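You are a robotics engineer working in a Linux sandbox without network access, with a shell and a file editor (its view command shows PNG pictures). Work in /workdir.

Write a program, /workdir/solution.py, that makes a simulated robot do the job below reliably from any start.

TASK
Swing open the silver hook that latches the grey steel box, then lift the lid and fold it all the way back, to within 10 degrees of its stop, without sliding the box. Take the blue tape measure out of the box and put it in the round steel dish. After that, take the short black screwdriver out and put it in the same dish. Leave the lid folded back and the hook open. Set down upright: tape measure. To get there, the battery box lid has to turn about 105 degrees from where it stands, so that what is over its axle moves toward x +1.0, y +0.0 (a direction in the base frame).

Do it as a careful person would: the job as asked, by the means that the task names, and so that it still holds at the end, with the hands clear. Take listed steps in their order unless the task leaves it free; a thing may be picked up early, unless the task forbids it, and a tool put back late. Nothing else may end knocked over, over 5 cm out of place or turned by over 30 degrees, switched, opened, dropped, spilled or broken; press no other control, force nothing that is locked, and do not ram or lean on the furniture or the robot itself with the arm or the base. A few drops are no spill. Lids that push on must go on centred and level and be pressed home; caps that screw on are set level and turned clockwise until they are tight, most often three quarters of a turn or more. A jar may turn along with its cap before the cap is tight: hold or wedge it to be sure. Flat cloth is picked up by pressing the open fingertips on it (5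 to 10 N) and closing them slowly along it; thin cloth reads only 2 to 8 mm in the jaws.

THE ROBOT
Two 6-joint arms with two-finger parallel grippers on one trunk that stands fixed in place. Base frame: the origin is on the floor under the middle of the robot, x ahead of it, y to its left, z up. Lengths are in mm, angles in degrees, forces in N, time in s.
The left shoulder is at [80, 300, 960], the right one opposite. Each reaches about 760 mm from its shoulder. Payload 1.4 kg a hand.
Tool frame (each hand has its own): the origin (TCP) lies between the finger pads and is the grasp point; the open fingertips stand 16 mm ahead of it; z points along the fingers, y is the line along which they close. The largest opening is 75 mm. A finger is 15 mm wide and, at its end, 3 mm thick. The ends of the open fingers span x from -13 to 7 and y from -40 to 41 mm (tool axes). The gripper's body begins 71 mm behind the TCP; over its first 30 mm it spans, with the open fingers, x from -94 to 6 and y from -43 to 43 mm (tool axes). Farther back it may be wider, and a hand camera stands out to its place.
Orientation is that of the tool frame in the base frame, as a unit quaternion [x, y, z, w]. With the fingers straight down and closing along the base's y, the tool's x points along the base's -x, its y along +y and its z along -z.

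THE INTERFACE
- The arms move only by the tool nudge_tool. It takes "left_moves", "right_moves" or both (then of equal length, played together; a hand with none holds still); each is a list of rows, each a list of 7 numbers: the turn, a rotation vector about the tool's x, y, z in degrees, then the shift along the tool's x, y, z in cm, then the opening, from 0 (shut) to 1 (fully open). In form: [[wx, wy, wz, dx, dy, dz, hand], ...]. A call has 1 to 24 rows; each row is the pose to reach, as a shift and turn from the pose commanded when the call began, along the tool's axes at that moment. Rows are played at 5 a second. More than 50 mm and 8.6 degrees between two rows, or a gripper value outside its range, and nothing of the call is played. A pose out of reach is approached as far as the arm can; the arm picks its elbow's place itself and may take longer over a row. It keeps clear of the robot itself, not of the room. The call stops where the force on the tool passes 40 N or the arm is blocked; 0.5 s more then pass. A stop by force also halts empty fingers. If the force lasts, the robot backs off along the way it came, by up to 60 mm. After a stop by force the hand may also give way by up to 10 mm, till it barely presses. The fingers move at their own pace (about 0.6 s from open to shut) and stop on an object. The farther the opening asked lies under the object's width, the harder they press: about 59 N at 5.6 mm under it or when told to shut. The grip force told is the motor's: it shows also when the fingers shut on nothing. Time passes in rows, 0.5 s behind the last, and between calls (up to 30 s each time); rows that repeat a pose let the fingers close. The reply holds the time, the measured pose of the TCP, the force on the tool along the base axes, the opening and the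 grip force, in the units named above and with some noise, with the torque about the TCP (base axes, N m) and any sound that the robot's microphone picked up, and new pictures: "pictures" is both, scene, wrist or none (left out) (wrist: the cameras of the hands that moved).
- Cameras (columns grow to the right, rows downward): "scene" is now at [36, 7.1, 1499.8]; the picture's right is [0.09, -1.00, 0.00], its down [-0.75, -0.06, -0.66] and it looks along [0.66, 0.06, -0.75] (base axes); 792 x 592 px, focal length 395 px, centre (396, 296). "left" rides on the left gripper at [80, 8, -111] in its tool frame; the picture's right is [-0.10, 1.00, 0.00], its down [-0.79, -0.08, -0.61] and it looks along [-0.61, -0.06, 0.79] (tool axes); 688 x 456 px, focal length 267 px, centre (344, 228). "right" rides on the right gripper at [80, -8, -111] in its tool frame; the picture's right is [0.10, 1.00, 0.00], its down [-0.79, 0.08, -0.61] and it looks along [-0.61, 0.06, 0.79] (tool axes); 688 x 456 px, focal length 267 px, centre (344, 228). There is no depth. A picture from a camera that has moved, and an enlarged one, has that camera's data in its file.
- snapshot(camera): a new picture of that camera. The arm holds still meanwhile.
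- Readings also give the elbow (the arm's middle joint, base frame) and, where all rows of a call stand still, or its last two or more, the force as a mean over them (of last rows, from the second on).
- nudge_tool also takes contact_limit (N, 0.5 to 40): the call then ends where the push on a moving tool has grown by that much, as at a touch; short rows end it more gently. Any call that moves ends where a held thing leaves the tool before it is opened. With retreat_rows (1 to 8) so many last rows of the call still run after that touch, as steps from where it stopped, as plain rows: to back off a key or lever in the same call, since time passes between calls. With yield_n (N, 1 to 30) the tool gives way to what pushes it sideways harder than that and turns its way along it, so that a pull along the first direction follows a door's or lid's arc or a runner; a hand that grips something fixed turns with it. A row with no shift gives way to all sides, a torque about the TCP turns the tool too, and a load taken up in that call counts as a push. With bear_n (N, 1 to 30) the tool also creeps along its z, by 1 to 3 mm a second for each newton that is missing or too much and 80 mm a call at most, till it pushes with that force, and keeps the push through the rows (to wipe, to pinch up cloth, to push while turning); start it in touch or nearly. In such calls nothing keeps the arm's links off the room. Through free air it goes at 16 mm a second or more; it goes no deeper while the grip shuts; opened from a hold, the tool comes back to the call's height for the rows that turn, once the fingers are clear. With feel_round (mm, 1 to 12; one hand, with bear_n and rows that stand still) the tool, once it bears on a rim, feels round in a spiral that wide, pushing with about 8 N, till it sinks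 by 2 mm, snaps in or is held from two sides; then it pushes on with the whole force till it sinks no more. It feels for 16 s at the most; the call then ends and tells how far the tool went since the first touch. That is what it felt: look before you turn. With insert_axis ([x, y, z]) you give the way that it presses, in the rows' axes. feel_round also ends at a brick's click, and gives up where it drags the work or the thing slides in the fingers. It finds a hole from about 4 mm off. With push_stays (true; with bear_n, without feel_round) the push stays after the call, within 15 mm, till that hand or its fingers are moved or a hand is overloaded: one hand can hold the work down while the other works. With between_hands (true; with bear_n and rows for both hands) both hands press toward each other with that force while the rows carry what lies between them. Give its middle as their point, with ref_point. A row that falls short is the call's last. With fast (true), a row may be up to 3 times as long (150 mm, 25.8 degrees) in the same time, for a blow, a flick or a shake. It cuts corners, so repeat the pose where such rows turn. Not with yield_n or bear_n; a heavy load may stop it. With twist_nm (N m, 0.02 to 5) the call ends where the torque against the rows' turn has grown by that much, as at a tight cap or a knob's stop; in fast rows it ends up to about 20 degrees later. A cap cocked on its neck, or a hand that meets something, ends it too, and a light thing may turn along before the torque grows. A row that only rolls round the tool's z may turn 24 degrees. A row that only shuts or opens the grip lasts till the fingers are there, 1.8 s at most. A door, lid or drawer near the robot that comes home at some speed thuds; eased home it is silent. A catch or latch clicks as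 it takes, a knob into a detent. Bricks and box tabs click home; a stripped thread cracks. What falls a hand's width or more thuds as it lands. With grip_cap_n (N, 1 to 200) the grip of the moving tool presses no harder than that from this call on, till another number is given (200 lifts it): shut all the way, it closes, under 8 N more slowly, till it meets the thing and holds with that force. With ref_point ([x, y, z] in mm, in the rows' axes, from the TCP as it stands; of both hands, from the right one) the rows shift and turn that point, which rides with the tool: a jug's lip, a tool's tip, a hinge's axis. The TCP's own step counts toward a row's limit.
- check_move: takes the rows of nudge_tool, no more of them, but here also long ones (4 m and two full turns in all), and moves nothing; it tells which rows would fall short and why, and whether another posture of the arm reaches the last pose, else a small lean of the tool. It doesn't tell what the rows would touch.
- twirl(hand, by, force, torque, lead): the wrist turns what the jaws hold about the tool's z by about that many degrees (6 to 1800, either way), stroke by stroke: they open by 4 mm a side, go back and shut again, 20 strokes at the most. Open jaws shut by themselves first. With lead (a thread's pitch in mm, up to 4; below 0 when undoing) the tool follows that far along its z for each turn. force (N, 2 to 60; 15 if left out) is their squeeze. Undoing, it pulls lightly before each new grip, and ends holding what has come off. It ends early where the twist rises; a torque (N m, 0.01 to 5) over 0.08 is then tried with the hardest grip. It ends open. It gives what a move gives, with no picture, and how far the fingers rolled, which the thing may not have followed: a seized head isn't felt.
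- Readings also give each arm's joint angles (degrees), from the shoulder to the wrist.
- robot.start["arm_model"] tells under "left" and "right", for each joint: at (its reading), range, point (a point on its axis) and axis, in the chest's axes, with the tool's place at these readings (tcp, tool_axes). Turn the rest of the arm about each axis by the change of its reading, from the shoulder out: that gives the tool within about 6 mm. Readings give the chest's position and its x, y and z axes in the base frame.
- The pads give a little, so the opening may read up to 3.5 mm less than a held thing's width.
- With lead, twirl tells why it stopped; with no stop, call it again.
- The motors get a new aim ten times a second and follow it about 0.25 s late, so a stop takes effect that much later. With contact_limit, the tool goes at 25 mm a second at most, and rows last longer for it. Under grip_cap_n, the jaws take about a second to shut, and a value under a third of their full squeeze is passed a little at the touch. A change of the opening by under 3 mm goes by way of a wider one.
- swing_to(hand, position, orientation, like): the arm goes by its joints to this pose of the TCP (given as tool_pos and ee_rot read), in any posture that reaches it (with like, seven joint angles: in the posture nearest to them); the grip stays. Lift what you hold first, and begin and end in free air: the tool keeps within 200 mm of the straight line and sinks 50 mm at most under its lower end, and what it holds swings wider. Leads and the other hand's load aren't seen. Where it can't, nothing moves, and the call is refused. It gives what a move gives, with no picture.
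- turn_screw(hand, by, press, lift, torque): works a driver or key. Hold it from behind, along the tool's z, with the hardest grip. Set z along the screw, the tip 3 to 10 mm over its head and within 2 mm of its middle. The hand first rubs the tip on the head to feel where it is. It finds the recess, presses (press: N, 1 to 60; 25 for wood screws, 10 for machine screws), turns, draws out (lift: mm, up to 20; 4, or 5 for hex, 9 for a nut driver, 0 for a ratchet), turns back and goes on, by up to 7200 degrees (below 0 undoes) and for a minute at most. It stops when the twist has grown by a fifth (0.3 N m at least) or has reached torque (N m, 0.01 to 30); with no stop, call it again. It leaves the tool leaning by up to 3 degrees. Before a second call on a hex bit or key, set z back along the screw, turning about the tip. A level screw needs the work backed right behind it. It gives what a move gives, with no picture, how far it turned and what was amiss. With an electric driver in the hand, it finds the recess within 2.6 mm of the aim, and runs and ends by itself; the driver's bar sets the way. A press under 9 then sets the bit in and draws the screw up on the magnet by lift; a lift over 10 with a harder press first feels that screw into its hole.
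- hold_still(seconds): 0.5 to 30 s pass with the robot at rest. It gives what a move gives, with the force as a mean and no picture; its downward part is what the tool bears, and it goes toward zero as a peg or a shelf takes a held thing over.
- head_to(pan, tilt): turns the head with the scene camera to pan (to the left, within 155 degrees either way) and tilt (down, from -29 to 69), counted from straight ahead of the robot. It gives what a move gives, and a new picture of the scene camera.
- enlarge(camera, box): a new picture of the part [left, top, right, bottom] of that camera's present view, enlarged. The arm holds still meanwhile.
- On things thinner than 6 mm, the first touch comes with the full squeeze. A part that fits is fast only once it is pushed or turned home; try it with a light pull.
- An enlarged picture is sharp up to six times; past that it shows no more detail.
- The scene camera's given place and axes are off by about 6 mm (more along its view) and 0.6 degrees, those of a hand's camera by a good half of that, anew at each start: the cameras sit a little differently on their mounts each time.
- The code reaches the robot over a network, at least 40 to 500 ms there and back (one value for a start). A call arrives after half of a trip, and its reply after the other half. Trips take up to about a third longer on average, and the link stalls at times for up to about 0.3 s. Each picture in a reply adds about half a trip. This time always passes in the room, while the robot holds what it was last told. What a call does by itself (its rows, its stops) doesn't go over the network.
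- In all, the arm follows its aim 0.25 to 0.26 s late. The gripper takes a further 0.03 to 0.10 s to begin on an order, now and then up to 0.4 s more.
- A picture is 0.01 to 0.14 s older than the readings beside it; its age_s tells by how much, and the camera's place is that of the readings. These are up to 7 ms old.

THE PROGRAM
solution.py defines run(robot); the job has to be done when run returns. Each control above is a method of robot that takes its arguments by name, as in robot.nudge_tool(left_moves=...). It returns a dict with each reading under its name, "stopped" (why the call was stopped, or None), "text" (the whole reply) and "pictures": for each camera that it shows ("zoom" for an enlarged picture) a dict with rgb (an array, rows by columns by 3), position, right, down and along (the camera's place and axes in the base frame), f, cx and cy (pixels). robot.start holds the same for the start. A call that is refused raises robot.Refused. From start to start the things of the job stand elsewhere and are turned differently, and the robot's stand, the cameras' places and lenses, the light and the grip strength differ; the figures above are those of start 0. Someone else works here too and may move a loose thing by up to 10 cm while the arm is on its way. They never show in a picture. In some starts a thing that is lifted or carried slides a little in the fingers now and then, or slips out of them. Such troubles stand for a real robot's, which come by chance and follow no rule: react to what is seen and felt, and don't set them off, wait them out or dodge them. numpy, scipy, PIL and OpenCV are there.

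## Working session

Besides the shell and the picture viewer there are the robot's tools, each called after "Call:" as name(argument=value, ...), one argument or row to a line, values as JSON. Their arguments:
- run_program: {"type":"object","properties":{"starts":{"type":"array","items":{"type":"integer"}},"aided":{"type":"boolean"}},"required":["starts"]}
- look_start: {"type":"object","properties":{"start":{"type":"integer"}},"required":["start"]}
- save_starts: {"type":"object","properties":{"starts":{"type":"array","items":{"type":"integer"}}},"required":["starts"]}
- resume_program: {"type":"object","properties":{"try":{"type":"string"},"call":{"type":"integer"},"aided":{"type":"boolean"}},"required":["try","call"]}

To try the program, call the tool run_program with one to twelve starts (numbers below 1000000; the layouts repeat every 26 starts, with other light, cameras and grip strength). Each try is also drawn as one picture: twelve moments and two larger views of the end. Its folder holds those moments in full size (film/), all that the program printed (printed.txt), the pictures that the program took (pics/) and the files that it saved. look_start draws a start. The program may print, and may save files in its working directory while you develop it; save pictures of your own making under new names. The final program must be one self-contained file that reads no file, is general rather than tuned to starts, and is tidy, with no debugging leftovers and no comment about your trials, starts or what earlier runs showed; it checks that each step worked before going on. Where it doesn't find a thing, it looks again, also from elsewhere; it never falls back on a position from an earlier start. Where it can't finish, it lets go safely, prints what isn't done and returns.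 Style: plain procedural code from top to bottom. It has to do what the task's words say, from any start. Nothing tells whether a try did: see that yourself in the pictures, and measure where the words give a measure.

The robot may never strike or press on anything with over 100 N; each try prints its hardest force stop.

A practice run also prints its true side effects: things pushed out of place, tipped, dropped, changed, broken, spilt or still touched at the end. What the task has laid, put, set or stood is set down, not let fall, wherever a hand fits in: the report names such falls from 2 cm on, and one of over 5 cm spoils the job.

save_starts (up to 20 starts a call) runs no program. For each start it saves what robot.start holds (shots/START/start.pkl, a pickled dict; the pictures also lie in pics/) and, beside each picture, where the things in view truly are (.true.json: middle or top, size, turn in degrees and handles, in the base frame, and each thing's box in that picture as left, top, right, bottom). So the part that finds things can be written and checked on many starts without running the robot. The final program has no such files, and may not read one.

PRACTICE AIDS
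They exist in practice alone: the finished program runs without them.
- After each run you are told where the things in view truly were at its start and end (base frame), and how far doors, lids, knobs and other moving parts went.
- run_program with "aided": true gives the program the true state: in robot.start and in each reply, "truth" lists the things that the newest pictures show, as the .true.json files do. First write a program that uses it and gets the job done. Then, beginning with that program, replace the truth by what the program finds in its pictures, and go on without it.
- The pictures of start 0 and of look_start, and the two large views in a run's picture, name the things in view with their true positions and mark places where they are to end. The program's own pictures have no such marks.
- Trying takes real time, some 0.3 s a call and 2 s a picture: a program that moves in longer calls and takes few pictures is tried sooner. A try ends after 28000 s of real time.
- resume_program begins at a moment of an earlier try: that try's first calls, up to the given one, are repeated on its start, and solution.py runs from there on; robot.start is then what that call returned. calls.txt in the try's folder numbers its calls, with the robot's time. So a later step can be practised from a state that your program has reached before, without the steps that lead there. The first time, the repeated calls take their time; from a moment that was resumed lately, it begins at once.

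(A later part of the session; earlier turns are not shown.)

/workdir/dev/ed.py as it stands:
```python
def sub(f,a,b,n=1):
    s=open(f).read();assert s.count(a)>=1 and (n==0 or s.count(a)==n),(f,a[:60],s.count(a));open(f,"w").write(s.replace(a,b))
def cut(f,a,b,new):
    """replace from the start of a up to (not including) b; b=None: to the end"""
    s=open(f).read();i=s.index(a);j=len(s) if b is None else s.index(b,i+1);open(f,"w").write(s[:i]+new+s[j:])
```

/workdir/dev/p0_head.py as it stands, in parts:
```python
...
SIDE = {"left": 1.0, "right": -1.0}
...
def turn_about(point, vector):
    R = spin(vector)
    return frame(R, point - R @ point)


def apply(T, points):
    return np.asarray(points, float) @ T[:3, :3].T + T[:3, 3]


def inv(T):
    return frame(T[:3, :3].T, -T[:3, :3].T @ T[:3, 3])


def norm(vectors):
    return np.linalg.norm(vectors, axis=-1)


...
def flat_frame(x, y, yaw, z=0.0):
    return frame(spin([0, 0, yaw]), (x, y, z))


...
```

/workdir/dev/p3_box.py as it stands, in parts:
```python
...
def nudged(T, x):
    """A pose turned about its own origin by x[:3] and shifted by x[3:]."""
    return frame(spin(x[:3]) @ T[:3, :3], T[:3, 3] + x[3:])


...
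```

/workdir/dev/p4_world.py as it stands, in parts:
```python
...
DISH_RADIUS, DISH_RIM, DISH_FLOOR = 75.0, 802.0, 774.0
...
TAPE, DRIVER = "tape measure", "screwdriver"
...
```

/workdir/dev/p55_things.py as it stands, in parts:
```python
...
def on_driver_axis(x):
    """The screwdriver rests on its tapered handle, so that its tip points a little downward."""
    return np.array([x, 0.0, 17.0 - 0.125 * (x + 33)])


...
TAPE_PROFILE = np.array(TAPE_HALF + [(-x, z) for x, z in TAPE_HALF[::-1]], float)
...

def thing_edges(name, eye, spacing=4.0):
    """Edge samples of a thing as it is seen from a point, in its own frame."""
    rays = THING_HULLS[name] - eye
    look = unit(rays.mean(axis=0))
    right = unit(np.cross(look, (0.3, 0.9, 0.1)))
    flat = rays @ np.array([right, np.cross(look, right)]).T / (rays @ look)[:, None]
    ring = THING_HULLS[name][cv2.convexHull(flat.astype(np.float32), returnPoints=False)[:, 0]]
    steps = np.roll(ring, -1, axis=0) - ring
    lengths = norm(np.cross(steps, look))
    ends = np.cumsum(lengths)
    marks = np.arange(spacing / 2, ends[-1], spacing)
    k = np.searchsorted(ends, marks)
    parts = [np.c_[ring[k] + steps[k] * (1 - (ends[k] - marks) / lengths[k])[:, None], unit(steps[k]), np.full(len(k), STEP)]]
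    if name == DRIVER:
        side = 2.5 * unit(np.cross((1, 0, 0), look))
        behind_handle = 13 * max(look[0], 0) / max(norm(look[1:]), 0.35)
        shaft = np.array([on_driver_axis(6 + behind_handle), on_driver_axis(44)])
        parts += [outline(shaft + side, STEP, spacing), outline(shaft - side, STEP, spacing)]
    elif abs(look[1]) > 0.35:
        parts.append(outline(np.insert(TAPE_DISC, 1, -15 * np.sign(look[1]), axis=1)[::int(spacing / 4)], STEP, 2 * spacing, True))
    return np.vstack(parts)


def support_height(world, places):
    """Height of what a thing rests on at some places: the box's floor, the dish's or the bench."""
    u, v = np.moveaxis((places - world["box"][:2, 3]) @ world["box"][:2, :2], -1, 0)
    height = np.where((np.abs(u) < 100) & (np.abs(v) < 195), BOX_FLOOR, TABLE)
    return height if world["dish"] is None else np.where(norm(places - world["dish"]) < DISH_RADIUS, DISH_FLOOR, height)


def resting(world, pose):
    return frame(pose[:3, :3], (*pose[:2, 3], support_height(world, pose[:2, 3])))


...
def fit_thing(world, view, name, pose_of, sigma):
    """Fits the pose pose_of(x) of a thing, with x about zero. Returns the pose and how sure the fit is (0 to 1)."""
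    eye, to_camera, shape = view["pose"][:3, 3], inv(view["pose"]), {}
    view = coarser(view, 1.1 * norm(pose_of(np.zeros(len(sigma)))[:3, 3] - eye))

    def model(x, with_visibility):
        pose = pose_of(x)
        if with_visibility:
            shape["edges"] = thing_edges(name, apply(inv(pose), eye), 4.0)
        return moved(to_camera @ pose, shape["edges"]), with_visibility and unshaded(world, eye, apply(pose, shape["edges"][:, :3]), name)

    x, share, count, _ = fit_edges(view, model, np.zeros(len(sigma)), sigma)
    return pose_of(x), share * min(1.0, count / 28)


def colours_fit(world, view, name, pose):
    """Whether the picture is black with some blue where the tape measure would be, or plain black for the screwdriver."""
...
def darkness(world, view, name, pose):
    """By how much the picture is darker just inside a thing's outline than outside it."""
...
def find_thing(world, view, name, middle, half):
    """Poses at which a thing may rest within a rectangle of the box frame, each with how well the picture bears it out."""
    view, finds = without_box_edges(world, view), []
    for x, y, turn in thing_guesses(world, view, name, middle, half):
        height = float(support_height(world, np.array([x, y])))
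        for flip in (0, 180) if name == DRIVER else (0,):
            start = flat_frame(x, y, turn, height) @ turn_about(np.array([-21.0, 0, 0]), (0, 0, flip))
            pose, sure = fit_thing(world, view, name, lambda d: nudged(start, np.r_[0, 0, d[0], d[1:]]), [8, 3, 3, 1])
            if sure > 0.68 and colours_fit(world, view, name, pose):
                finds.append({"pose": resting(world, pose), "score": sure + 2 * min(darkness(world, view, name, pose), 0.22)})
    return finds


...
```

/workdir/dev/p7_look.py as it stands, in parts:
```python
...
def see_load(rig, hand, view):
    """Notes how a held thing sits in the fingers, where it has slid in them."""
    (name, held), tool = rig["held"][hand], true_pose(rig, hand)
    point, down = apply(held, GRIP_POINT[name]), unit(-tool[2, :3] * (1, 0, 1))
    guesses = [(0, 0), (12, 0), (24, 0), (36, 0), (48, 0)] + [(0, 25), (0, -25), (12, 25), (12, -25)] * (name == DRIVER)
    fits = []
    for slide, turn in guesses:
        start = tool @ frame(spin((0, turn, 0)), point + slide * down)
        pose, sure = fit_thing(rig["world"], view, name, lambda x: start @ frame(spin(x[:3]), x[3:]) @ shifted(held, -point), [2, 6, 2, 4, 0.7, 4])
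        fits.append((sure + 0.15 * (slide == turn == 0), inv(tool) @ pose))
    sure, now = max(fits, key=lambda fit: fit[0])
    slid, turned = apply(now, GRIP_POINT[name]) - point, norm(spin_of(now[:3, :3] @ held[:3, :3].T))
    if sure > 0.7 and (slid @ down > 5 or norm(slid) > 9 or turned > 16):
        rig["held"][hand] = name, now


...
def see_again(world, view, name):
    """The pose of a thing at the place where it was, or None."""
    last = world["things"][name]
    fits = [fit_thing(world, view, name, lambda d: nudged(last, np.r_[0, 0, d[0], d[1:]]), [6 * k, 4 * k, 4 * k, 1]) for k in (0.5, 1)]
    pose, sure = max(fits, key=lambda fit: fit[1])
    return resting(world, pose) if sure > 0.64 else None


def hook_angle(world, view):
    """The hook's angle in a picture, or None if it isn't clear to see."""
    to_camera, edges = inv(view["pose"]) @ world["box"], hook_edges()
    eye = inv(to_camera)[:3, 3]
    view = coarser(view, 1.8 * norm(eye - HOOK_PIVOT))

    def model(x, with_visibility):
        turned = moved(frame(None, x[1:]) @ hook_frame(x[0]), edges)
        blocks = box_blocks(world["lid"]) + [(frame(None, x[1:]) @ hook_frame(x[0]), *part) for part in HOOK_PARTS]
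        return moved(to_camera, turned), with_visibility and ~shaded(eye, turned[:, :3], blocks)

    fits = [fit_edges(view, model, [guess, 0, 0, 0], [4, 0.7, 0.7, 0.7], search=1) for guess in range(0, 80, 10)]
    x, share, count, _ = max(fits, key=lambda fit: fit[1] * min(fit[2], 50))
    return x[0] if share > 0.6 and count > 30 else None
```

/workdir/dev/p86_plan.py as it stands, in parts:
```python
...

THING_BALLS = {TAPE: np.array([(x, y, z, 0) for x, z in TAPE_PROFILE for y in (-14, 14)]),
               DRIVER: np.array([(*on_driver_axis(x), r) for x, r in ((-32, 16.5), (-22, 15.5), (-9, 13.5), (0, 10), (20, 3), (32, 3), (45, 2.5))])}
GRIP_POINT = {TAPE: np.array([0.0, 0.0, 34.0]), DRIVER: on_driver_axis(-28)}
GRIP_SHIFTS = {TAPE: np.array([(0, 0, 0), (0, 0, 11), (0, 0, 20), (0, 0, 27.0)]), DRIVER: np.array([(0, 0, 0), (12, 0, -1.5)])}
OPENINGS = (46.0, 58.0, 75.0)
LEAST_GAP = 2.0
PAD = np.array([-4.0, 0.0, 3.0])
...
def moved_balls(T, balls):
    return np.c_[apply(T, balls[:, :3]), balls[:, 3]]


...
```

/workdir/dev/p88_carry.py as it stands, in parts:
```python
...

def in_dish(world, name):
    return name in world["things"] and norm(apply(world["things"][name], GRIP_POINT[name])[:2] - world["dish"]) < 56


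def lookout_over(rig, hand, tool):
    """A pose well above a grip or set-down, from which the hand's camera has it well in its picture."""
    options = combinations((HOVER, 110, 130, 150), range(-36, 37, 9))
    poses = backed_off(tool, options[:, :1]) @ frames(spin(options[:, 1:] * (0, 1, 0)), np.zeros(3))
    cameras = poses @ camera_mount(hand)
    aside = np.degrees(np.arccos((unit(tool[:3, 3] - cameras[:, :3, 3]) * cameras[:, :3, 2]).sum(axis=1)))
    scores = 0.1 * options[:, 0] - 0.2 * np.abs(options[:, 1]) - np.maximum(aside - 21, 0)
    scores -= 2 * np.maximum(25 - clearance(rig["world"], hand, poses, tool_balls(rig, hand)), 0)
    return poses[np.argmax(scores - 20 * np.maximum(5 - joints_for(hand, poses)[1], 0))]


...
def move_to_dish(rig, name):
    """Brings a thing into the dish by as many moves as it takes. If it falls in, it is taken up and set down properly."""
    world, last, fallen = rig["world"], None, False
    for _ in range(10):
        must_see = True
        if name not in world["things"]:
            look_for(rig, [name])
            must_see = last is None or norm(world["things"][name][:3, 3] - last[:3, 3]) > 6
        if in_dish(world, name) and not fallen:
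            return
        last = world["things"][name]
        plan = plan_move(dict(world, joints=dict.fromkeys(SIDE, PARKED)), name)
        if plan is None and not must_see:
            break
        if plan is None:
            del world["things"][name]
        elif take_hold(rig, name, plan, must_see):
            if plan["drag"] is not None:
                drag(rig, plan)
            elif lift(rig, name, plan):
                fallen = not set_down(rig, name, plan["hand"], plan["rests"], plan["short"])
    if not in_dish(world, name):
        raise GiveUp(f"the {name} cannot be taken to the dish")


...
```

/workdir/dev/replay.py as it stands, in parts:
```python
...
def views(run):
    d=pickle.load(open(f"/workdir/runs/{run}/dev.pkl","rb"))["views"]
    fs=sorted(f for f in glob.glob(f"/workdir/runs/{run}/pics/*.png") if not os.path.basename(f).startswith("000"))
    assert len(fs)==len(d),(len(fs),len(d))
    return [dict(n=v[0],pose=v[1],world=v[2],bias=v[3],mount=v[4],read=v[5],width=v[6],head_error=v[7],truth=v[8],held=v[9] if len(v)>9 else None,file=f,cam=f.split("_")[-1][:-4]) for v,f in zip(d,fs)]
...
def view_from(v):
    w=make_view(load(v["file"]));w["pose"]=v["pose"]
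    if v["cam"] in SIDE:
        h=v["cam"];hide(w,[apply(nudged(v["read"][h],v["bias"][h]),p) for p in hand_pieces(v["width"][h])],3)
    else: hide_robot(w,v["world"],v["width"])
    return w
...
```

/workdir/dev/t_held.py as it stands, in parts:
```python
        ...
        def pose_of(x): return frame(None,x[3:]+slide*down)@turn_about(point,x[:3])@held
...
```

View /workdir/pics/a117.png

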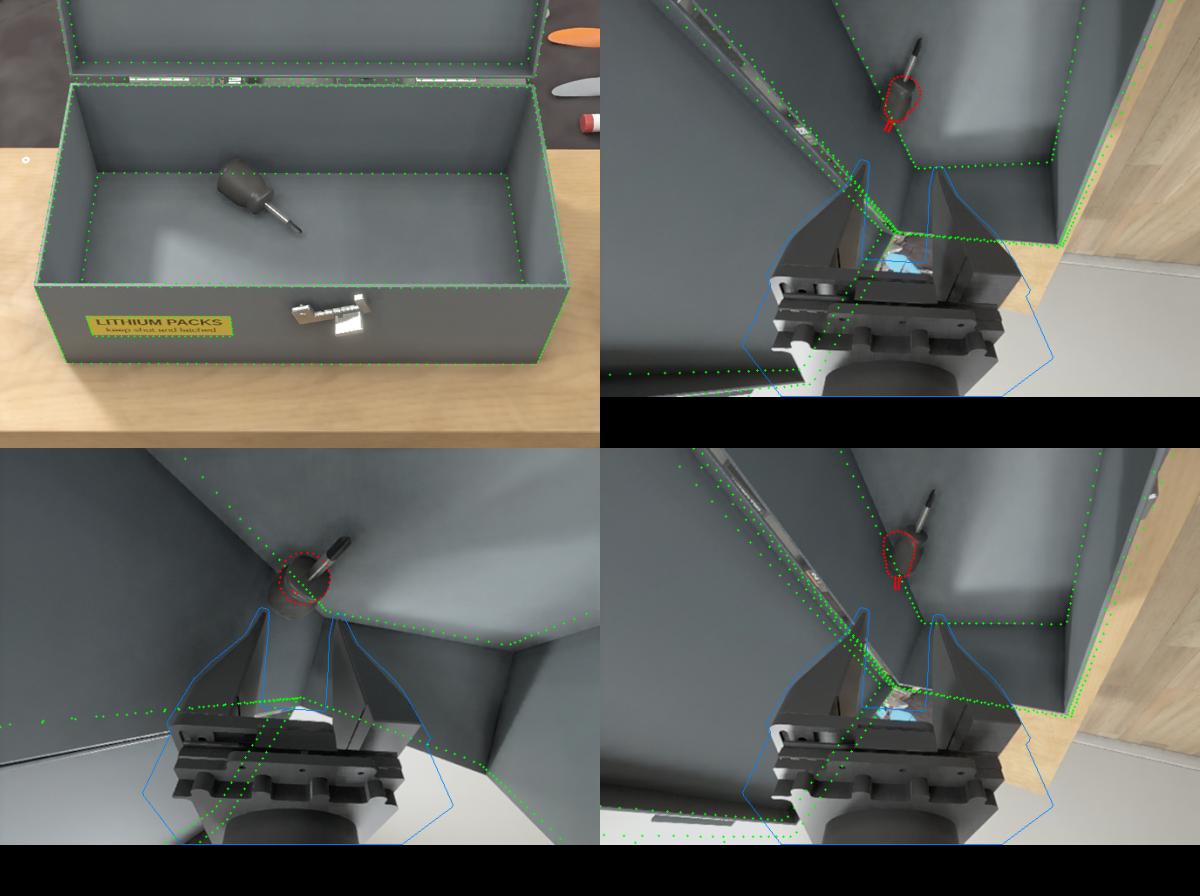

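```bash
cd /workdir/dev; grep -n "fit_thing" devwrap.py | cut -c1-200; python - <<'EOF'
from ed import *
f="p55_things.py"
sub(f,'''Returns the pose and how sure the fit is (0 to 1)."""''','''Returns the pose, how sure it is (0 to 1) and the evidence for it."""''')
sub(f,'''    return pose_of(x), share * min(1.0, count / 28)
''','''    return pose_of(x), share * min(1.0, count / 28), (share - 0.4) * count


def fit_resting(world, view, name, pose, sigma, trust):
    """Fits a thing that rests near a pose, the screwdriver also end for end. Returns the pose and how sure it is."""
    best = (-np.inf, pose, 0.0)
    for flip in (0, 180) if name == DRIVER else (0,):
        start = pose @ turn_about(np.array([-21.0, 0, 0]), (0, 0, flip))
        fitted, sure, evidence = fit_thing(world, view, name, lambda d: nudged(start, np.r_[0, 0, d[0], d[1:]]), sigma)
        sides = (np.abs(apply(inv(world["box"]) @ fitted, THING_BALLS[name][:, :3])[:, :2]) - (98.5, 193.5)).max(axis=1)
        if sides.max() < 6 or sides.min() > -6:
            best = max(best, (evidence + trust * (flip == 0), resting(world, fitted), sure), key=lambda fit: fit[0])
    return best[1:]
''')
cut(f,'''        height = float(support_height(world, np.array([x, y])))
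        for flip''',"    return finds",'''        pose, sure = fit_resting(world, view, name, resting(world, flat_frame(x, y, turn)), [8, 3, 3, 1], 0)
        if sure > 0.68 and colours_fit(world, view, name, pose):
            finds.append({"pose": pose, "score": sure + 2 * min(darkness(world, view, name, pose), 0.22)})
''')
sub(f,"\n\n\ndef thing_edges(",'''
THING_BALLS = {TAPE: np.array([(x, y, z, 0) for x, z in TAPE_PROFILE for y in (-14, 14)]),
               DRIVER: np.array([(*on_driver_axis(x), r) for x, r in ((-32, 16.5), (-22, 15.5), (-9, 13.5), (0, 10), (20, 3), (32, 3), (45, 2.5))])}


def thing_edges(''')
cut("p86_plan.py","THING_BALLS = {","GRIP_POINT = ","")
f="p7_look.py"
sub(f,"pose, sure = fit_thing(rig","pose, sure, _ = fit_thing(rig")
cut(f,'''    last = world["things"][name]
    fits = [fit_thing''',"def hook_angle",'''    fits = [fit_resting(world, view, name, world["things"][name], [6 * k, 4 * k, 4 * k, 1], 4) for k in (0.5, 1)]
    pose, sure = max(fits, key=lambda fit: fit[1])
    return pose if sure > 0.64 else None


''')
cut("p88_carry.py","def in_dish(","def lookout_over(",'''def in_dish(world, name):
    """Whether all of a thing is within the dish's rim."""
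    if name not in world["things"]:
        return False
    balls = moved_balls(world["things"][name], THING_BALLS[name])
    return (norm(balls[:, :2] - world["dish"]) + balls[:, 3]).max() < DISH_RADIUS + 3


''')
EOF
./build.sh; cat > t_again.py <<'EOF'
from replay import *
import sys
NM={TAPE:"tape measure",DRIVER:"stubby screwdriver"}
for run in sys.argv[1:]:
    out=[]
    for v in views(run):
        w=v["world"]
        if DRIVER not in w["things"] or v["cam"]=="scene" or any(v["held"].values()): continue
        view=view_from(v)
        if v["cam"] in SIDE:
            nxt=[x for x in views(run) if x["n"]>v["n"]]
            if nxt: view["pose"]=nudged(v["read"][v["cam"]],nxt[0]["bias"][v["cam"]])@v["mount"][v["cam"]]
        p=see_again(w,view,DRIVER)
        if p is not None: out.append("%d:%s"%(v["n"],"FLIP" if (p[:3,0]@w["things"][DRIVER][:3,0])<0 else "ok"))
    w=views(run)[-1]["world"]
    print(run[4:]," ".join(out),[round(float((norm(b[:,:2]-w["dish"])+b[:,3]).max())) for b in (moved_balls(P,THING_BALLS[k]) for k,P in w["things"].items())],flush=True)
EOF
cd ../runs; A=$(ls -d 019*); B=$(ls -d 018*); cd ../dev; (python t_again.py $A > o1.txt 2>&1 & python t_again.py $B > o2.txt 2>&1; wait); cat o1.txt o2.txt | sed 's/[0-9]*:ok /./g'; python - <<'EOF'
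from replay import *
v=[v for v in views("019_start117") if v["n"]==136][0];w=v["world"]
print([(apply(inv(w["box"]),f["pose"][:3,3]).round(),round(f["score"],2)) for f in find_thing(w,view_from(v),DRIVER,(0,0),(95,190))])
EOF
```

```text
79:    if f.f_code.co_name not in ("hook_angle", "fit_thing", "fit_box_from_head", "find_dish"):
105:_traced("fit_thing", lambda o, a: (a[2][:4], _pose(a[0]["box"], o[0]), round(o[1], 2)))
start105 .....[60, 59]
start107 .....[60, 58]
start108 ........[62, 58]
start109 ........[62, 53]
start110 .....[62, 56]
start111 .....[59, 58]
start112 .....[59, 52]
start114 .......[60, 55]
start115 .......[60, 53]
start116 .....[63, 62]
start117 ...142:FLIP 145:FLIP 148:FLIP 151:FLIP .[58, 101]
start121 .....[61, 56]
start101 ...[57, 54]
start103 ......[61, 57]
start76 .....[61, 58]
start79 ......[59, 60]
start80 ...[58, 52]
start87 ...[57, 55]
start88 ........[62, 55]
start90 .....[67, 61]
start92 .......[61, 58]
start96 ......[61, 59]
start97 .....[60, 52]
start99 ............[60, 58]
[(array([ 53.,  35., 764.]), 1.04), (array([ 53.,  35., 764.]), 1.06), (array([ 52.,  35., 764.]), 1.05)]
```

```bash
cd /workdir/dev; ls; wc -l p*.py; cat build.sh
```

```text
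brief.py
brief2.py
build.sh
devwrap.py
dish.pkl
ed.py
f1.pkl
f2.pkl
fing.py
fing2.py
handviz.py
handviz2.py
kin_probe.py
lib.py
mc1.txt
mont.py
o1.txt
o2.txt
old_p86.txt
p0_head.py
p1_arm.py
p2_vis.py
p3_box.py
p4_world.py
p50_scene.py
p55_things.py
p6_move.py
p7_look.py
p80_box.py
p86_plan.py
p88_carry.py
p9_run.py
rect.py
replay.py
t_again.py
t_ahead.py
t_any.py
t_bias.py
t_carry.py
t_d2.py
t_depth.py
t_diag.py
t_dish.py
t_drag.py
t_false.py
t_find.py
t_find2.py
t_fit.py
t_fit2.py
t_held.py
t_kin.py
t_lid.py
t_map.py
t_mc.py
t_plan.py
t_plate.py
t_rect2.py
t_scene.py
t_shape.py
t_stiff.py
util.py
    98 p0_head.py
    92 p1_arm.py
   186 p2_vis.py
    85 p3_box.py
   169 p4_world.py
    76 p50_scene.py
   215 p55_things.py
   199 p6_move.py
   145 p7_look.py
   212 p80_box.py
   252 p86_plan.py
   262 p88_carry.py
    63 p9_run.py
  2054 total
#!/bin/sh
cd /workdir/dev
cat p[0-9]*.py > ../solution.py
[ "$1" = final ] || cat devwrap.py >> ../solution.py
python3 -c "import ast;ast.parse(open('../solution.py').read())"
```

Call:
run_program(
  starts=[117,130,131,133,136,138,141,144,147,151],
  aided=true,
)

```text
start 117: the program ran to its end; ended at 346 s after 167 calls; force stops 0; side effects: none; picture: runs/020_start117/film.png
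truly, at the start (base frame, mm): battery box hook middle [401.0, -7.0, 880.0], turned to 0.0 degrees (shut 0.0, open 70.0); battery box lid middle [508.0, 1.0, 904.0], turned to -0.0 degrees (shut 0.0, open 105.0); dish top [443.0, -365.0, 774.0], turned 55.0 degrees; steel parts dish middle [443.0, -365.0, 781.0], turned 55.0 degrees; sanding block middle [480.0, 350.0, 775.0], turned -90.0 degrees; marker pen middle [668.0, -340.0, 769.0], turned -87.0 degrees; 4 mm hex key middle [680.0, 185.0, 762.0], turned -70.0 degrees; steel battery box middle [510.0, 0.0, 821.0], turned -90.0 degrees; grey propeller middle [722.0, -350.0, 765.0], turned -84.0 degrees; orange propeller middle [782.0, -345.0, 765.0], turned -94.0 degrees; big battery middle [780.0, 420.0, 781.0], turned 148.0 degrees; small battery middle [735.0, 70.0, 778.0], turned 178.0 degrees; cell checker middle [732.0, -60.0, 773.0], turned -82.0 degrees; spinner nut middle [752.0, 561.0, 874.0], turned -134.0 degrees; logger's USB plug middle [807.0, 201.0, 764.0], turned 96.0 degrees; black propeller middle [761.0, 553.0, 874.0], turned -134.0 degrees
truly, at the end (base frame, mm): battery box hook middle [401.0, -26.0, 857.0], turned to 70.0 degrees (shut 0.0, open 70.0); battery box lid middle [658.0, 1.0, 980.0], turned to 105.0 degrees (shut 0.0, open 105.0); tape measure middle [467.0, -339.0, 807.0], turned 136.0 degrees; dish top [443.0, -365.0, 774.0], turned 56.0 degrees; stubby screwdriver middle [428.0, -365.0, 790.0], turned 96.0 degrees; steel parts dish middle [443.0, -365.0, 781.0], turned 56.0 degrees
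truly, parts that move: battery box hook turns from 0 (shut) to 70 (open) degrees: 0 at the start, 0 to 70 on the way, 70 at the end; battery box lid turns from 0 (shut) to 105 (open) degrees: -0 at the start, -0 to 105 on the way, 105 at the end
Done: hook open, lid folded back, tape measure and screwdriver in the dish.

start 130: the program ran to its end; ended at 306 s after 134 calls; force stops 0; side effects: none; picture: runs/020_start130/film.png
truly, at the start (base frame, mm): battery box hook middle [451.0, 243.0, 880.0], turned to 0.0 degrees (shut 0.0, open 70.0); battery box lid middle [558.0, 251.0, 904.0], turned to -0.0 degrees (shut 0.0, open 105.0); dish top [501.0, -78.0, 774.0], turned 39.0 degrees; steel parts dish middle [501.0, -78.0, 781.0], turned 39.0 degrees; steel battery box middle [560.0, 250.0, 821.0], turned -90.0 degrees; sanding block middle [530.0, 600.0, 775.0], turned -90.0 degrees; marker pen middle [718.0, -90.0, 769.0], turned -87.0 degrees; small battery middle [785.0, 320.0, 778.0], turned 178.0 degrees; cell checker middle [782.0, 190.0, 773.0], turned -82.0 degrees; grey propeller middle [772.0, -100.0, 765.0], turned -84.0 degrees
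truly, at the end (base frame, mm): battery box hook middle [451.0, 224.0, 857.0], turned to 70.0 degrees (shut 0.0, open 70.0); battery box lid middle [708.0, 251.0, 980.0], turned to 105.0 degrees (shut 0.0, open 105.0); tape measure middle [517.0, -58.0, 807.0], turned -17.0 degrees; dish top [501.0, -78.0, 774.0], turned 39.0 degrees; stubby screwdriver middle [497.0, -93.0, 790.0], turned 131.0 degrees; steel parts dish middle [501.0, -78.0, 781.0], turned 39.0 degrees
truly, parts that move: battery box hook turns from 0 (shut) to 70 (open) degrees: 0 at the start, 0 to 70 on the way, 70 at the end; battery box lid turns from 0 (shut) to 105 (open) degrees: -0 at the start, -0 to 105 on the way, 105 at the end; cell key slides from 0 (shut) to 2 (open) mm: -0 at the start, -0 to -0 on the way, -0 at the end
Done: hook open, lid folded back, tape measure and screwdriver in the dish.

start 131: the program ran to its end; ended at 300 s after 137 calls; force stops 0; side effects: none; picture: runs/020_start131/film.png
truly, at the start (base frame, mm): battery box hook middle [401.0, -7.0, 880.0], turned to 0.0 degrees (shut 0.0, open 70.0); battery box lid middle [508.0, 1.0, 904.0], turned to -0.0 degrees (shut 0.0, open 105.0); steel parts dish middle [514.0, -420.0, 781.0], turned -12.0 degrees; sanding block middle [480.0, 350.0, 775.0], turned -90.0 degrees; marker pen middle [668.0, -340.0, 769.0], turned -87.0 degrees; 4 mm hex key middle [680.0, 185.0, 762.0], turned -70.0 degrees; steel battery box middle [510.0, 0.0, 821.0], turned -90.0 degrees; grey propeller middle [722.0, -350.0, 765.0], turned -84.0 degrees; orange propeller middle [782.0, -345.0, 765.0], turned -94.0 degrees; big battery middle [780.0, 420.0, 781.0], turned 148.0 degrees; small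 battery middle [735.0, 70.0, 778.0], turned 178.0 degrees; cell checker middle [732.0, -60.0, 773.0], turned -82.0 degrees; spinner nut middle [752.0, 561.0, 874.0], turned -134.0 degrees; black propeller middle [761.0, 553.0, 874.0], turned -134.0 degrees; motor bell middle [777.0, 537.0, 874.0], turned to 0.0 degrees (shut 0.0, open 360.0)
truly, at the end (base frame, mm): battery box hook middle [401.0, -26.0, 857.0], turned to 70.0 degrees (shut 0.0, open 70.0); battery box lid middle [658.0, 1.0, 980.0], turned to 105.0 degrees (shut 0.0, open 105.0); tape measure middle [539.0, -397.0, 807.0], turned 135.0 degrees; dish top [514.0, -420.0, 774.0], turned -12.0 degrees; stubby screwdriver middle [502.0, -412.0, 790.0], turned 100.0 degrees; steel parts dish middle [514.0, -420.0, 781.0], turned -12.0 degrees
truly, parts that move: battery box hook turns from 0 (shut) to 70 (open) degrees: 0 at the start, 0 to 70 on the way, 70 at the end; battery box lid turns from 0 (shut) to 105 (open) degrees: -0 at the start, -0 to 105 on the way, 105 at the end; motor bell turns from 0 (shut) to 360 (open) degrees: 0 at the start, 0 to 0 on the way, 0 at the end; cell key slides from 0 (shut) to 2 (open) mm: -0 at the start, -0 to -0 on the way, -0 at the end
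Done: hook open, lid folded back, tape measure and screwdriver in the dish.

start 133: the program ran to its end; ended at 340 s after 139 calls; force stops 0; side effects: none; picture: runs/020_start133/film.png
truly, at the start (base frame, mm): battery box hook middle [501.0, -7.0, 880.0], turned to 0.0 degrees (shut 0.0, open 70.0); battery box lid middle [608.0, 1.0, 904.0], turned to -0.0 degrees (shut 0.0, open 105.0); steel parts dish middle [591.0, -447.0, 781.0], turned -160.0 degrees; sanding block middle [580.0, 350.0, 775.0], turned -90.0 degrees; steel battery box middle [610.0, 0.0, 821.0], turned -90.0 degrees; marker pen middle [768.0, -340.0, 769.0], turned -87.0 degrees; 4 mm hex key middle [780.0, 185.0, 762.0], turned -70.0 degrees; grey propeller middle [822.0, -350.0, 765.0], turned -84.0 degrees
truly, at the end (base frame, mm): battery box hook middle [501.0, -26.0, 857.0], turned to 70.0 degrees (shut 0.0, open 70.0); battery box lid middle [758.0, 1.0, 980.0], turned to 105.0 degrees (shut 0.0, open 105.0); tape measure middle [625.0, -438.0, 807.0], turned 104.0 degrees; dish top [591.0, -447.0, 774.0], turned -160.0 degrees; stubby screwdriver middle [579.0, -448.0, 790.0], turned 91.0 degrees; steel parts dish middle [591.0, -447.0, 781.0], turned -160.0 degrees
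truly, parts that move: battery box hook turns from 0 (shut) to 70 (open) degrees: 0 at the start, 0 to 70 on the way, 70 at the end; battery box lid turns from 0 (shut) to 105 (open) degrees: -0 at the start, -0 to 105 on the way, 105 at the end; motor bell turns from 0 (shut) to 360 (open) degrees: 0 at the start, 0 to 0 on the way, 0 at the end; current dial turns from 0 (shut) to 120 (open) degrees: 0 at the start, 0 to 0 on the way, 0 at the end; cell key slides from 0 (shut) to 2 (open) mm: -0 at the start, -0 to -0 on the way, -0 at the end
Done: hook open, lid folded back, tape measure and screwdriver in the dish.

start 136: the program ran to its end; ended at 344 s after 132 calls; force stops 0; side effects: tape measure tipped; tape measure was dropped, not set down; tape measure was let fall 10 cm into its place; picture: runs/020_start136/film.png
truly, at the start (base frame, mm): battery box hook middle [360.0, -75.0, 880.0], turned to 0.0 degrees (shut 0.0, open 70.0); battery box lid middle [429.0, 7.0, 904.0], turned to -0.0 degrees (shut 0.0, open 105.0); dish top [629.0, -306.0, 774.0], turned -107.0 degrees; steel parts dish middle [629.0, -306.0, 781.0], turned -107.0 degrees; 4 mm hex key middle [421.0, 258.0, 762.0], turned -25.0 degrees; small screw middle [477.0, 278.0, 762.0], turned -25.0 degrees; small screw middle [500.0, 307.0, 762.0], turned 30.0 degrees; small screw middle [510.0, 280.0, 762.0], turned 85.0 degrees; logger's USB plug middle [499.0, 359.0, 764.0], turned 141.0 degrees; small battery middle [541.0, 216.0, 778.0], turned -137.0 degrees; balance wire middle [584.0, 282.0, 776.0]; balance wire middle [584.0, 281.0, 775.0]; big battery middle [325.0, 495.0, 781.0], turned -167.0 degrees; small battery's balance plug middle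 [602.0, 311.0, 769.0], turned -35.0 degrees; battery lead middle [621.0, 269.0, 774.0]; balance wire middle [414.0, 531.0, 780.0]
truly, at the end (base frame, mm): battery box hook middle [373.0, -88.0, 857.0], turned to 70.0 degrees (shut 0.0, open 70.0); battery box lid middle [535.0, 113.0, 980.0], turned to 105.0 degrees (shut 0.0, open 105.0); tape measure middle [454.0, -65.0, 780.0], turned -28.0 degrees; dish top [629.0, -306.0, 774.0], turned -107.0 degrees; stubby screwdriver middle [382.0, 42.0, 780.0], turned -45.0 degrees; steel parts dish middle [629.0, -306.0, 781.0], turned -107.0 degrees
truly, parts that move: battery box hook turns from 0 (shut) to 70 (open) degrees: 0 at the start, 0 to 70 on the way, 70 at the end; battery box lid turns from 0 (shut) to 105 (open) degrees: -0 at the start, -0 to 105 on the way, 105 at the end; motor bell turns from 0 (shut) to 360 (open) degrees: 0 at the start, 0 to 0 on the way, 0 at the end; cell key slides from 0 (shut) to 2 (open) mm: -0 at the start, -0 to -0 on the way, -0 at the end
Stopped: the tape measure could not be found. Not done: put the tape measure in the dish; put the screwdriver in the dish.

start 138: the program ran to its end; ended at 403 s after 166 calls; force stops 0; side effects: none; picture: runs/020_start138/film.png
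truly, at the start (base frame, mm): battery box hook middle [430.0, -4.0, 880.0], turned to 0.0 degrees (shut 0.0, open 70.0); battery box lid middle [500.0, 78.0, 904.0], turned to -0.0 degrees (shut 0.0, open 105.0); dish top [704.0, -231.0, 774.0], turned -141.0 degrees; steel parts dish middle [704.0, -231.0, 781.0], turned -141.0 degrees; sanding block middle [233.0, 304.0, 775.0], turned -45.0 degrees; 4 mm hex key middle [491.0, 329.0, 762.0], turned -25.0 degrees; big battery middle [396.0, 566.0, 781.0], turned -167.0 degrees; steel battery box middle [502.0, 78.0, 821.0], turned -45.0 degrees; logger's USB plug middle [570.0, 430.0, 764.0], turned 141.0 degrees; small battery middle [612.0, 286.0, 778.0], turned -137.0 degrees; black propeller middle [288.0, 646.0, 874.0], turned -89.0 degrees; balance wire middle [485.0, 602.0, 780.0]; battery lead middle [518.0, 595.0, 774.0]; battery lead middle [513.0, 600.0, 774.0]; controller board middle [426.0, 642.0, 784.0], turned 16.0 degrees; small battery's balance plug middle [673.0, 382.0, 769.0], turned -35.0 degrees
truly, at the end (base frame, mm): battery box hook middle [444.0, -16.0, 857.0], turned to 70.0 degrees (shut 0.0, open 70.0); battery box lid middle [607.0, 184.0, 980.0], turned to 105.0 degrees (shut 0.0, open 105.0); tape measure middle [725.0, -257.0, 807.0], turned 34.0 degrees; dish top [704.0, -231.0, 774.0], turned -141.0 degrees; stubby screwdriver middle [697.0, -209.0, 790.0], turned -152.0 degrees; steel parts dish middle [704.0, -231.0, 781.0], turned -141.0 degrees
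truly, parts that move: battery box hook turns from 0 (shut) to 70 (open) degrees: 0 at the start, 0 to 70 on the way, 70 at the end; battery box lid turns from 0 (shut) to 105 (open) degrees: -0 at the start, -0 to 105 on the way, 105 at the end; cell key slides from 0 (shut) to 2 (open) mm: -0 at the start, -0 to -0 on the way, -0 at the end
Done: hook open, lid folded back, tape measure and screwdriver in the dish.

start 141: the program ran to its end; ended at 291 s after 135 calls; force stops 0; side effects: none; picture: runs/020_start141/film.png
truly, at the start (base frame, mm): battery box hook middle [420.0, -6.0, 880.0], turned to 0.0 degrees (shut 0.0, open 70.0); battery box lid middle [502.0, -76.0, 904.0], turned to -0.0 degrees (shut 0.0, open 105.0); dish top [244.0, -330.0, 774.0], turned -113.0 degrees; steel parts dish middle [244.0, -330.0, 781.0], turned -113.0 degrees; marker pen middle [373.0, -430.0, 769.0], turned -132.0 degrees; grey propeller middle [404.0, -475.0, 765.0], turned -129.0 degrees; orange propeller middle [450.0, -514.0, 765.0], turned -139.0 degrees; steel battery box middle [502.0, -78.0, 821.0], turned -135.0 degrees; cell key middle [606.0, -270.0, 783.0], slid to -0.0 (shut 0.0, open 2.0); cell checker middle [616.0, -277.0, 773.0], turned -127.0 degrees; washer middle [416.0, -626.0, 761.0], turned -135.0 degrees; sanding block middle [728.0, 191.0, 775.0], turned -135.0 degrees; washer middle [450.0, -641.0, 761.0], turned -135.0 degrees; charger's balance board middle [671.0, -409.0, 772.0], turned -145.0 degrees; small battery middle [711.0, -187.0, 778.0], turned 133.0 degrees; fireproof charging slab top [718.0, -371.0, 766.0], turned -135.0 degrees
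truly, at the end (base frame, mm): battery box hook middle [407.0, -19.0, 857.0], turned to 70.0 degrees (shut 0.0, open 70.0); battery box lid middle [608.0, -181.0, 980.0], turned to 105.0 degrees (shut 0.0, open 105.0); tape measure middle [268.0, -308.0, 807.0], turned 136.0 degrees; dish top [244.0, -330.0, 774.0], turned -113.0 degrees; stubby screwdriver middle [219.0, -321.0, 790.0], turned 91.0 degrees; steel parts dish middle [244.0, -330.0, 781.0], turned -113.0 degrees
truly, parts that move: battery box hook turns from 0 (shut) to 70 (open) degrees: 0 at the start, 0 to 70 on the way, 70 at the end; battery box lid turns from 0 (shut) to 105 (open) degrees: -0 at the start, -0 to 105 on the way, 105 at the end; cell key slides from 0 (shut) to 2 (open) mm: -0 at the start, -0 to -0 on the way, -0 at the end
Done: hook open, lid folded back, tape measure and screwdriver in the dish.

start 144: the program ran to its end; ended at 287 s after 141 calls; force stops 0; side effects: none; picture: runs/020_start144/film.png
truly, at the start (base frame, mm): battery box hook middle [430.0, -4.0, 880.0], turned to 0.0 degrees (shut 0.0, open 70.0); battery box lid middle [500.0, 78.0, 904.0], turned to -0.0 degrees (shut 0.0, open 105.0); dish top [706.0, -248.0, 774.0], turned -56.0 degrees; steel parts dish middle [706.0, -248.0, 781.0], turned -56.0 degrees; sanding block middle [233.0, 304.0, 775.0], turned -45.0 degrees; 4 mm hex key middle [491.0, 329.0, 762.0], turned -25.0 degrees; big battery middle [396.0, 566.0, 781.0], turned -167.0 degrees; steel battery box middle [502.0, 78.0, 821.0], turned -45.0 degrees; small battery middle [612.0, 286.0, 778.0], turned -137.0 degrees; black propeller middle [288.0, 646.0, 874.0], turned -89.0 degrees; battery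 lead middle [518.0, 595.0, 774.0]; battery lead middle [513.0, 600.0, 774.0]; controller board middle [426.0, 642.0, 784.0], turned 16.0 degrees; small battery's balance plug middle [673.0, 382.0, 769.0], turned -35.0 degrees; thrust stand middle [412.0, 673.0, 825.0], turned -45.0 degrees; big battery's balance plug middle [519.0, 623.0, 772.0], turned -54.0 degrees
truly, at the end (base frame, mm): battery box hook middle [443.0, -17.0, 857.0], turned to 70.0 degrees (shut 0.0, open 70.0); battery box lid middle [606.0, 183.0, 980.0], turned to 105.0 degrees (shut 0.0, open 105.0); tape measure middle [725.0, -278.0, 807.0], turned 31.0 degrees; dish top [706.0, -248.0, 774.0], turned -56.0 degrees; stubby screwdriver middle [704.0, -234.0, 790.0], turned -142.0 degrees; steel parts dish middle [706.0, -248.0, 781.0], turned -56.0 degrees
truly, parts that move: battery box hook turns from 0 (shut) to 70 (open) degrees: 0 at the start, 0 to 70 on the way, 70 at the end; battery box lid turns from 0 (shut) to 105 (open) degrees: -0 at the start, -0 to 105 on the way, 105 at the end
Done: hook open, lid folded back, tape measure and screwdriver in the dish.

start 147: the program ran to its end; ended at 490 s after 213 calls; force stops 0; side effects: none; picture: runs/020_start147/film.png
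truly, at the start (base frame, mm): battery box hook middle [501.0, 93.0, 880.0], turned to 0.0 degrees (shut 0.0, open 70.0); battery box lid middle [608.0, 101.0, 904.0], turned to -0.0 degrees (shut 0.0, open 105.0); dish top [619.0, -304.0, 774.0], turned -3.0 degrees; steel parts dish middle [619.0, -304.0, 781.0], turned -3.0 degrees; sanding block middle [580.0, 450.0, 775.0], turned -90.0 degrees; steel battery box middle [610.0, 100.0, 821.0], turned -90.0 degrees; marker pen middle [768.0, -240.0, 769.0], turned -87.0 degrees; grey propeller middle [822.0, -250.0, 765.0], turned -84.0 degrees
truly, at the end (base frame, mm): battery box hook middle [501.0, 74.0, 857.0], turned to 70.0 degrees (shut 0.0, open 70.0); battery box lid middle [758.0, 101.0, 980.0], turned to 105.0 degrees (shut 0.0, open 105.0); tape measure middle [638.0, -274.0, 807.0], turned -31.0 degrees; dish top [619.0, -304.0, 774.0], turned -2.0 degrees; stubby screwdriver middle [631.0, -326.0, 790.0], turned 0.0 degrees; steel parts dish middle [619.0, -304.0, 781.0], turned -2.0 degrees
truly, parts that move: battery box hook turns from 0 (shut) to 70 (open) degrees: 0 at the start, 0 to 70 on the way, 70 at the end; battery box lid turns from 0 (shut) to 105 (open) degrees: -0 at the start, -0 to 105 on the way, 105 at the end; motor bell turns from 0 (shut) to 360 (open) degrees: 0 at the start, 0 to 0 on the way, 0 at the end; cell key slides from 0 (shut) to 2 (open) mm: -0 at the start, -0 to -0 on the way, -0 at the end
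Done: hook open, lid folded back, tape measure and screwdriver in the dish.

start 151: the program ran to its end; ended at 552 s after 252 calls; force stops 0; side effects: stubby screwdriver was let fall 2 cm into its place; picture: runs/020_start151/film.png
truly, at the start (base frame, mm): battery box hook middle [430.0, 137.0, 880.0], turned to 0.0 degrees (shut 0.0, open 70.0); battery box lid middle [500.0, 219.0, 904.0], turned to -0.0 degrees (shut 0.0, open 105.0); dish top [744.0, -66.0, 774.0], turned 50.0 degrees; steel parts dish middle [744.0, -66.0, 781.0], turned 50.0 degrees; sanding block middle [233.0, 445.0, 775.0], turned -45.0 degrees; spinner nut middle [277.0, 787.0, 874.0], turned -89.0 degrees; black propeller middle [288.0, 788.0, 874.0], turned -89.0 degrees; motor bell middle [311.0, 788.0, 874.0], turned to 0.0 degrees (shut 0.0, open 360.0); 4 mm hex key middle [491.0, 470.0, 762.0], turned -25.0 degrees; big battery middle [396.0, 707.0, 781.0], turned -167.0 degrees; steel battery box middle [502.0, 219.0, 821.0], turned -45.0 degrees; logger's USB plug middle [570.0, 571.0, 764.0], turned 141.0 degrees
truly, at the end (base frame, mm): battery box hook middle [443.0, 124.0, 858.0], turned to 67.8 degrees (shut 0.0, open 70.0); battery box lid middle [606.0, 325.0, 980.0], turned to 105.0 degrees (shut 0.0, open 105.0); tape measure middle [728.0, -40.0, 807.0], turned 31.0 degrees; stubby screwdriver middle [768.0, -76.0, 790.0], turned 55.0 degrees; steel parts dish middle [744.0, -67.0, 781.0], turned 49.0 degrees
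truly, parts that move: battery box hook turns from 0 (shut) to 70 (open) degrees: 0 at the start, 0 to 67.8 on the way, 67.8 at the end; battery box lid turns from 0 (shut) to 105 (open) degrees: -0 at the start, -0 to 105 on the way, 105 at the end; motor bell turns from 0 (shut) to 360 (open) degrees: 0 at the start, 0 to 0 on the way, 0 at the end; cell key slides from 0 (shut) to 2 (open) mm: -0 at the start, -0 to -0 on the way, -0 at the end
Done: hook open, lid folded back, tape measure and screwdriver in the dish.
```

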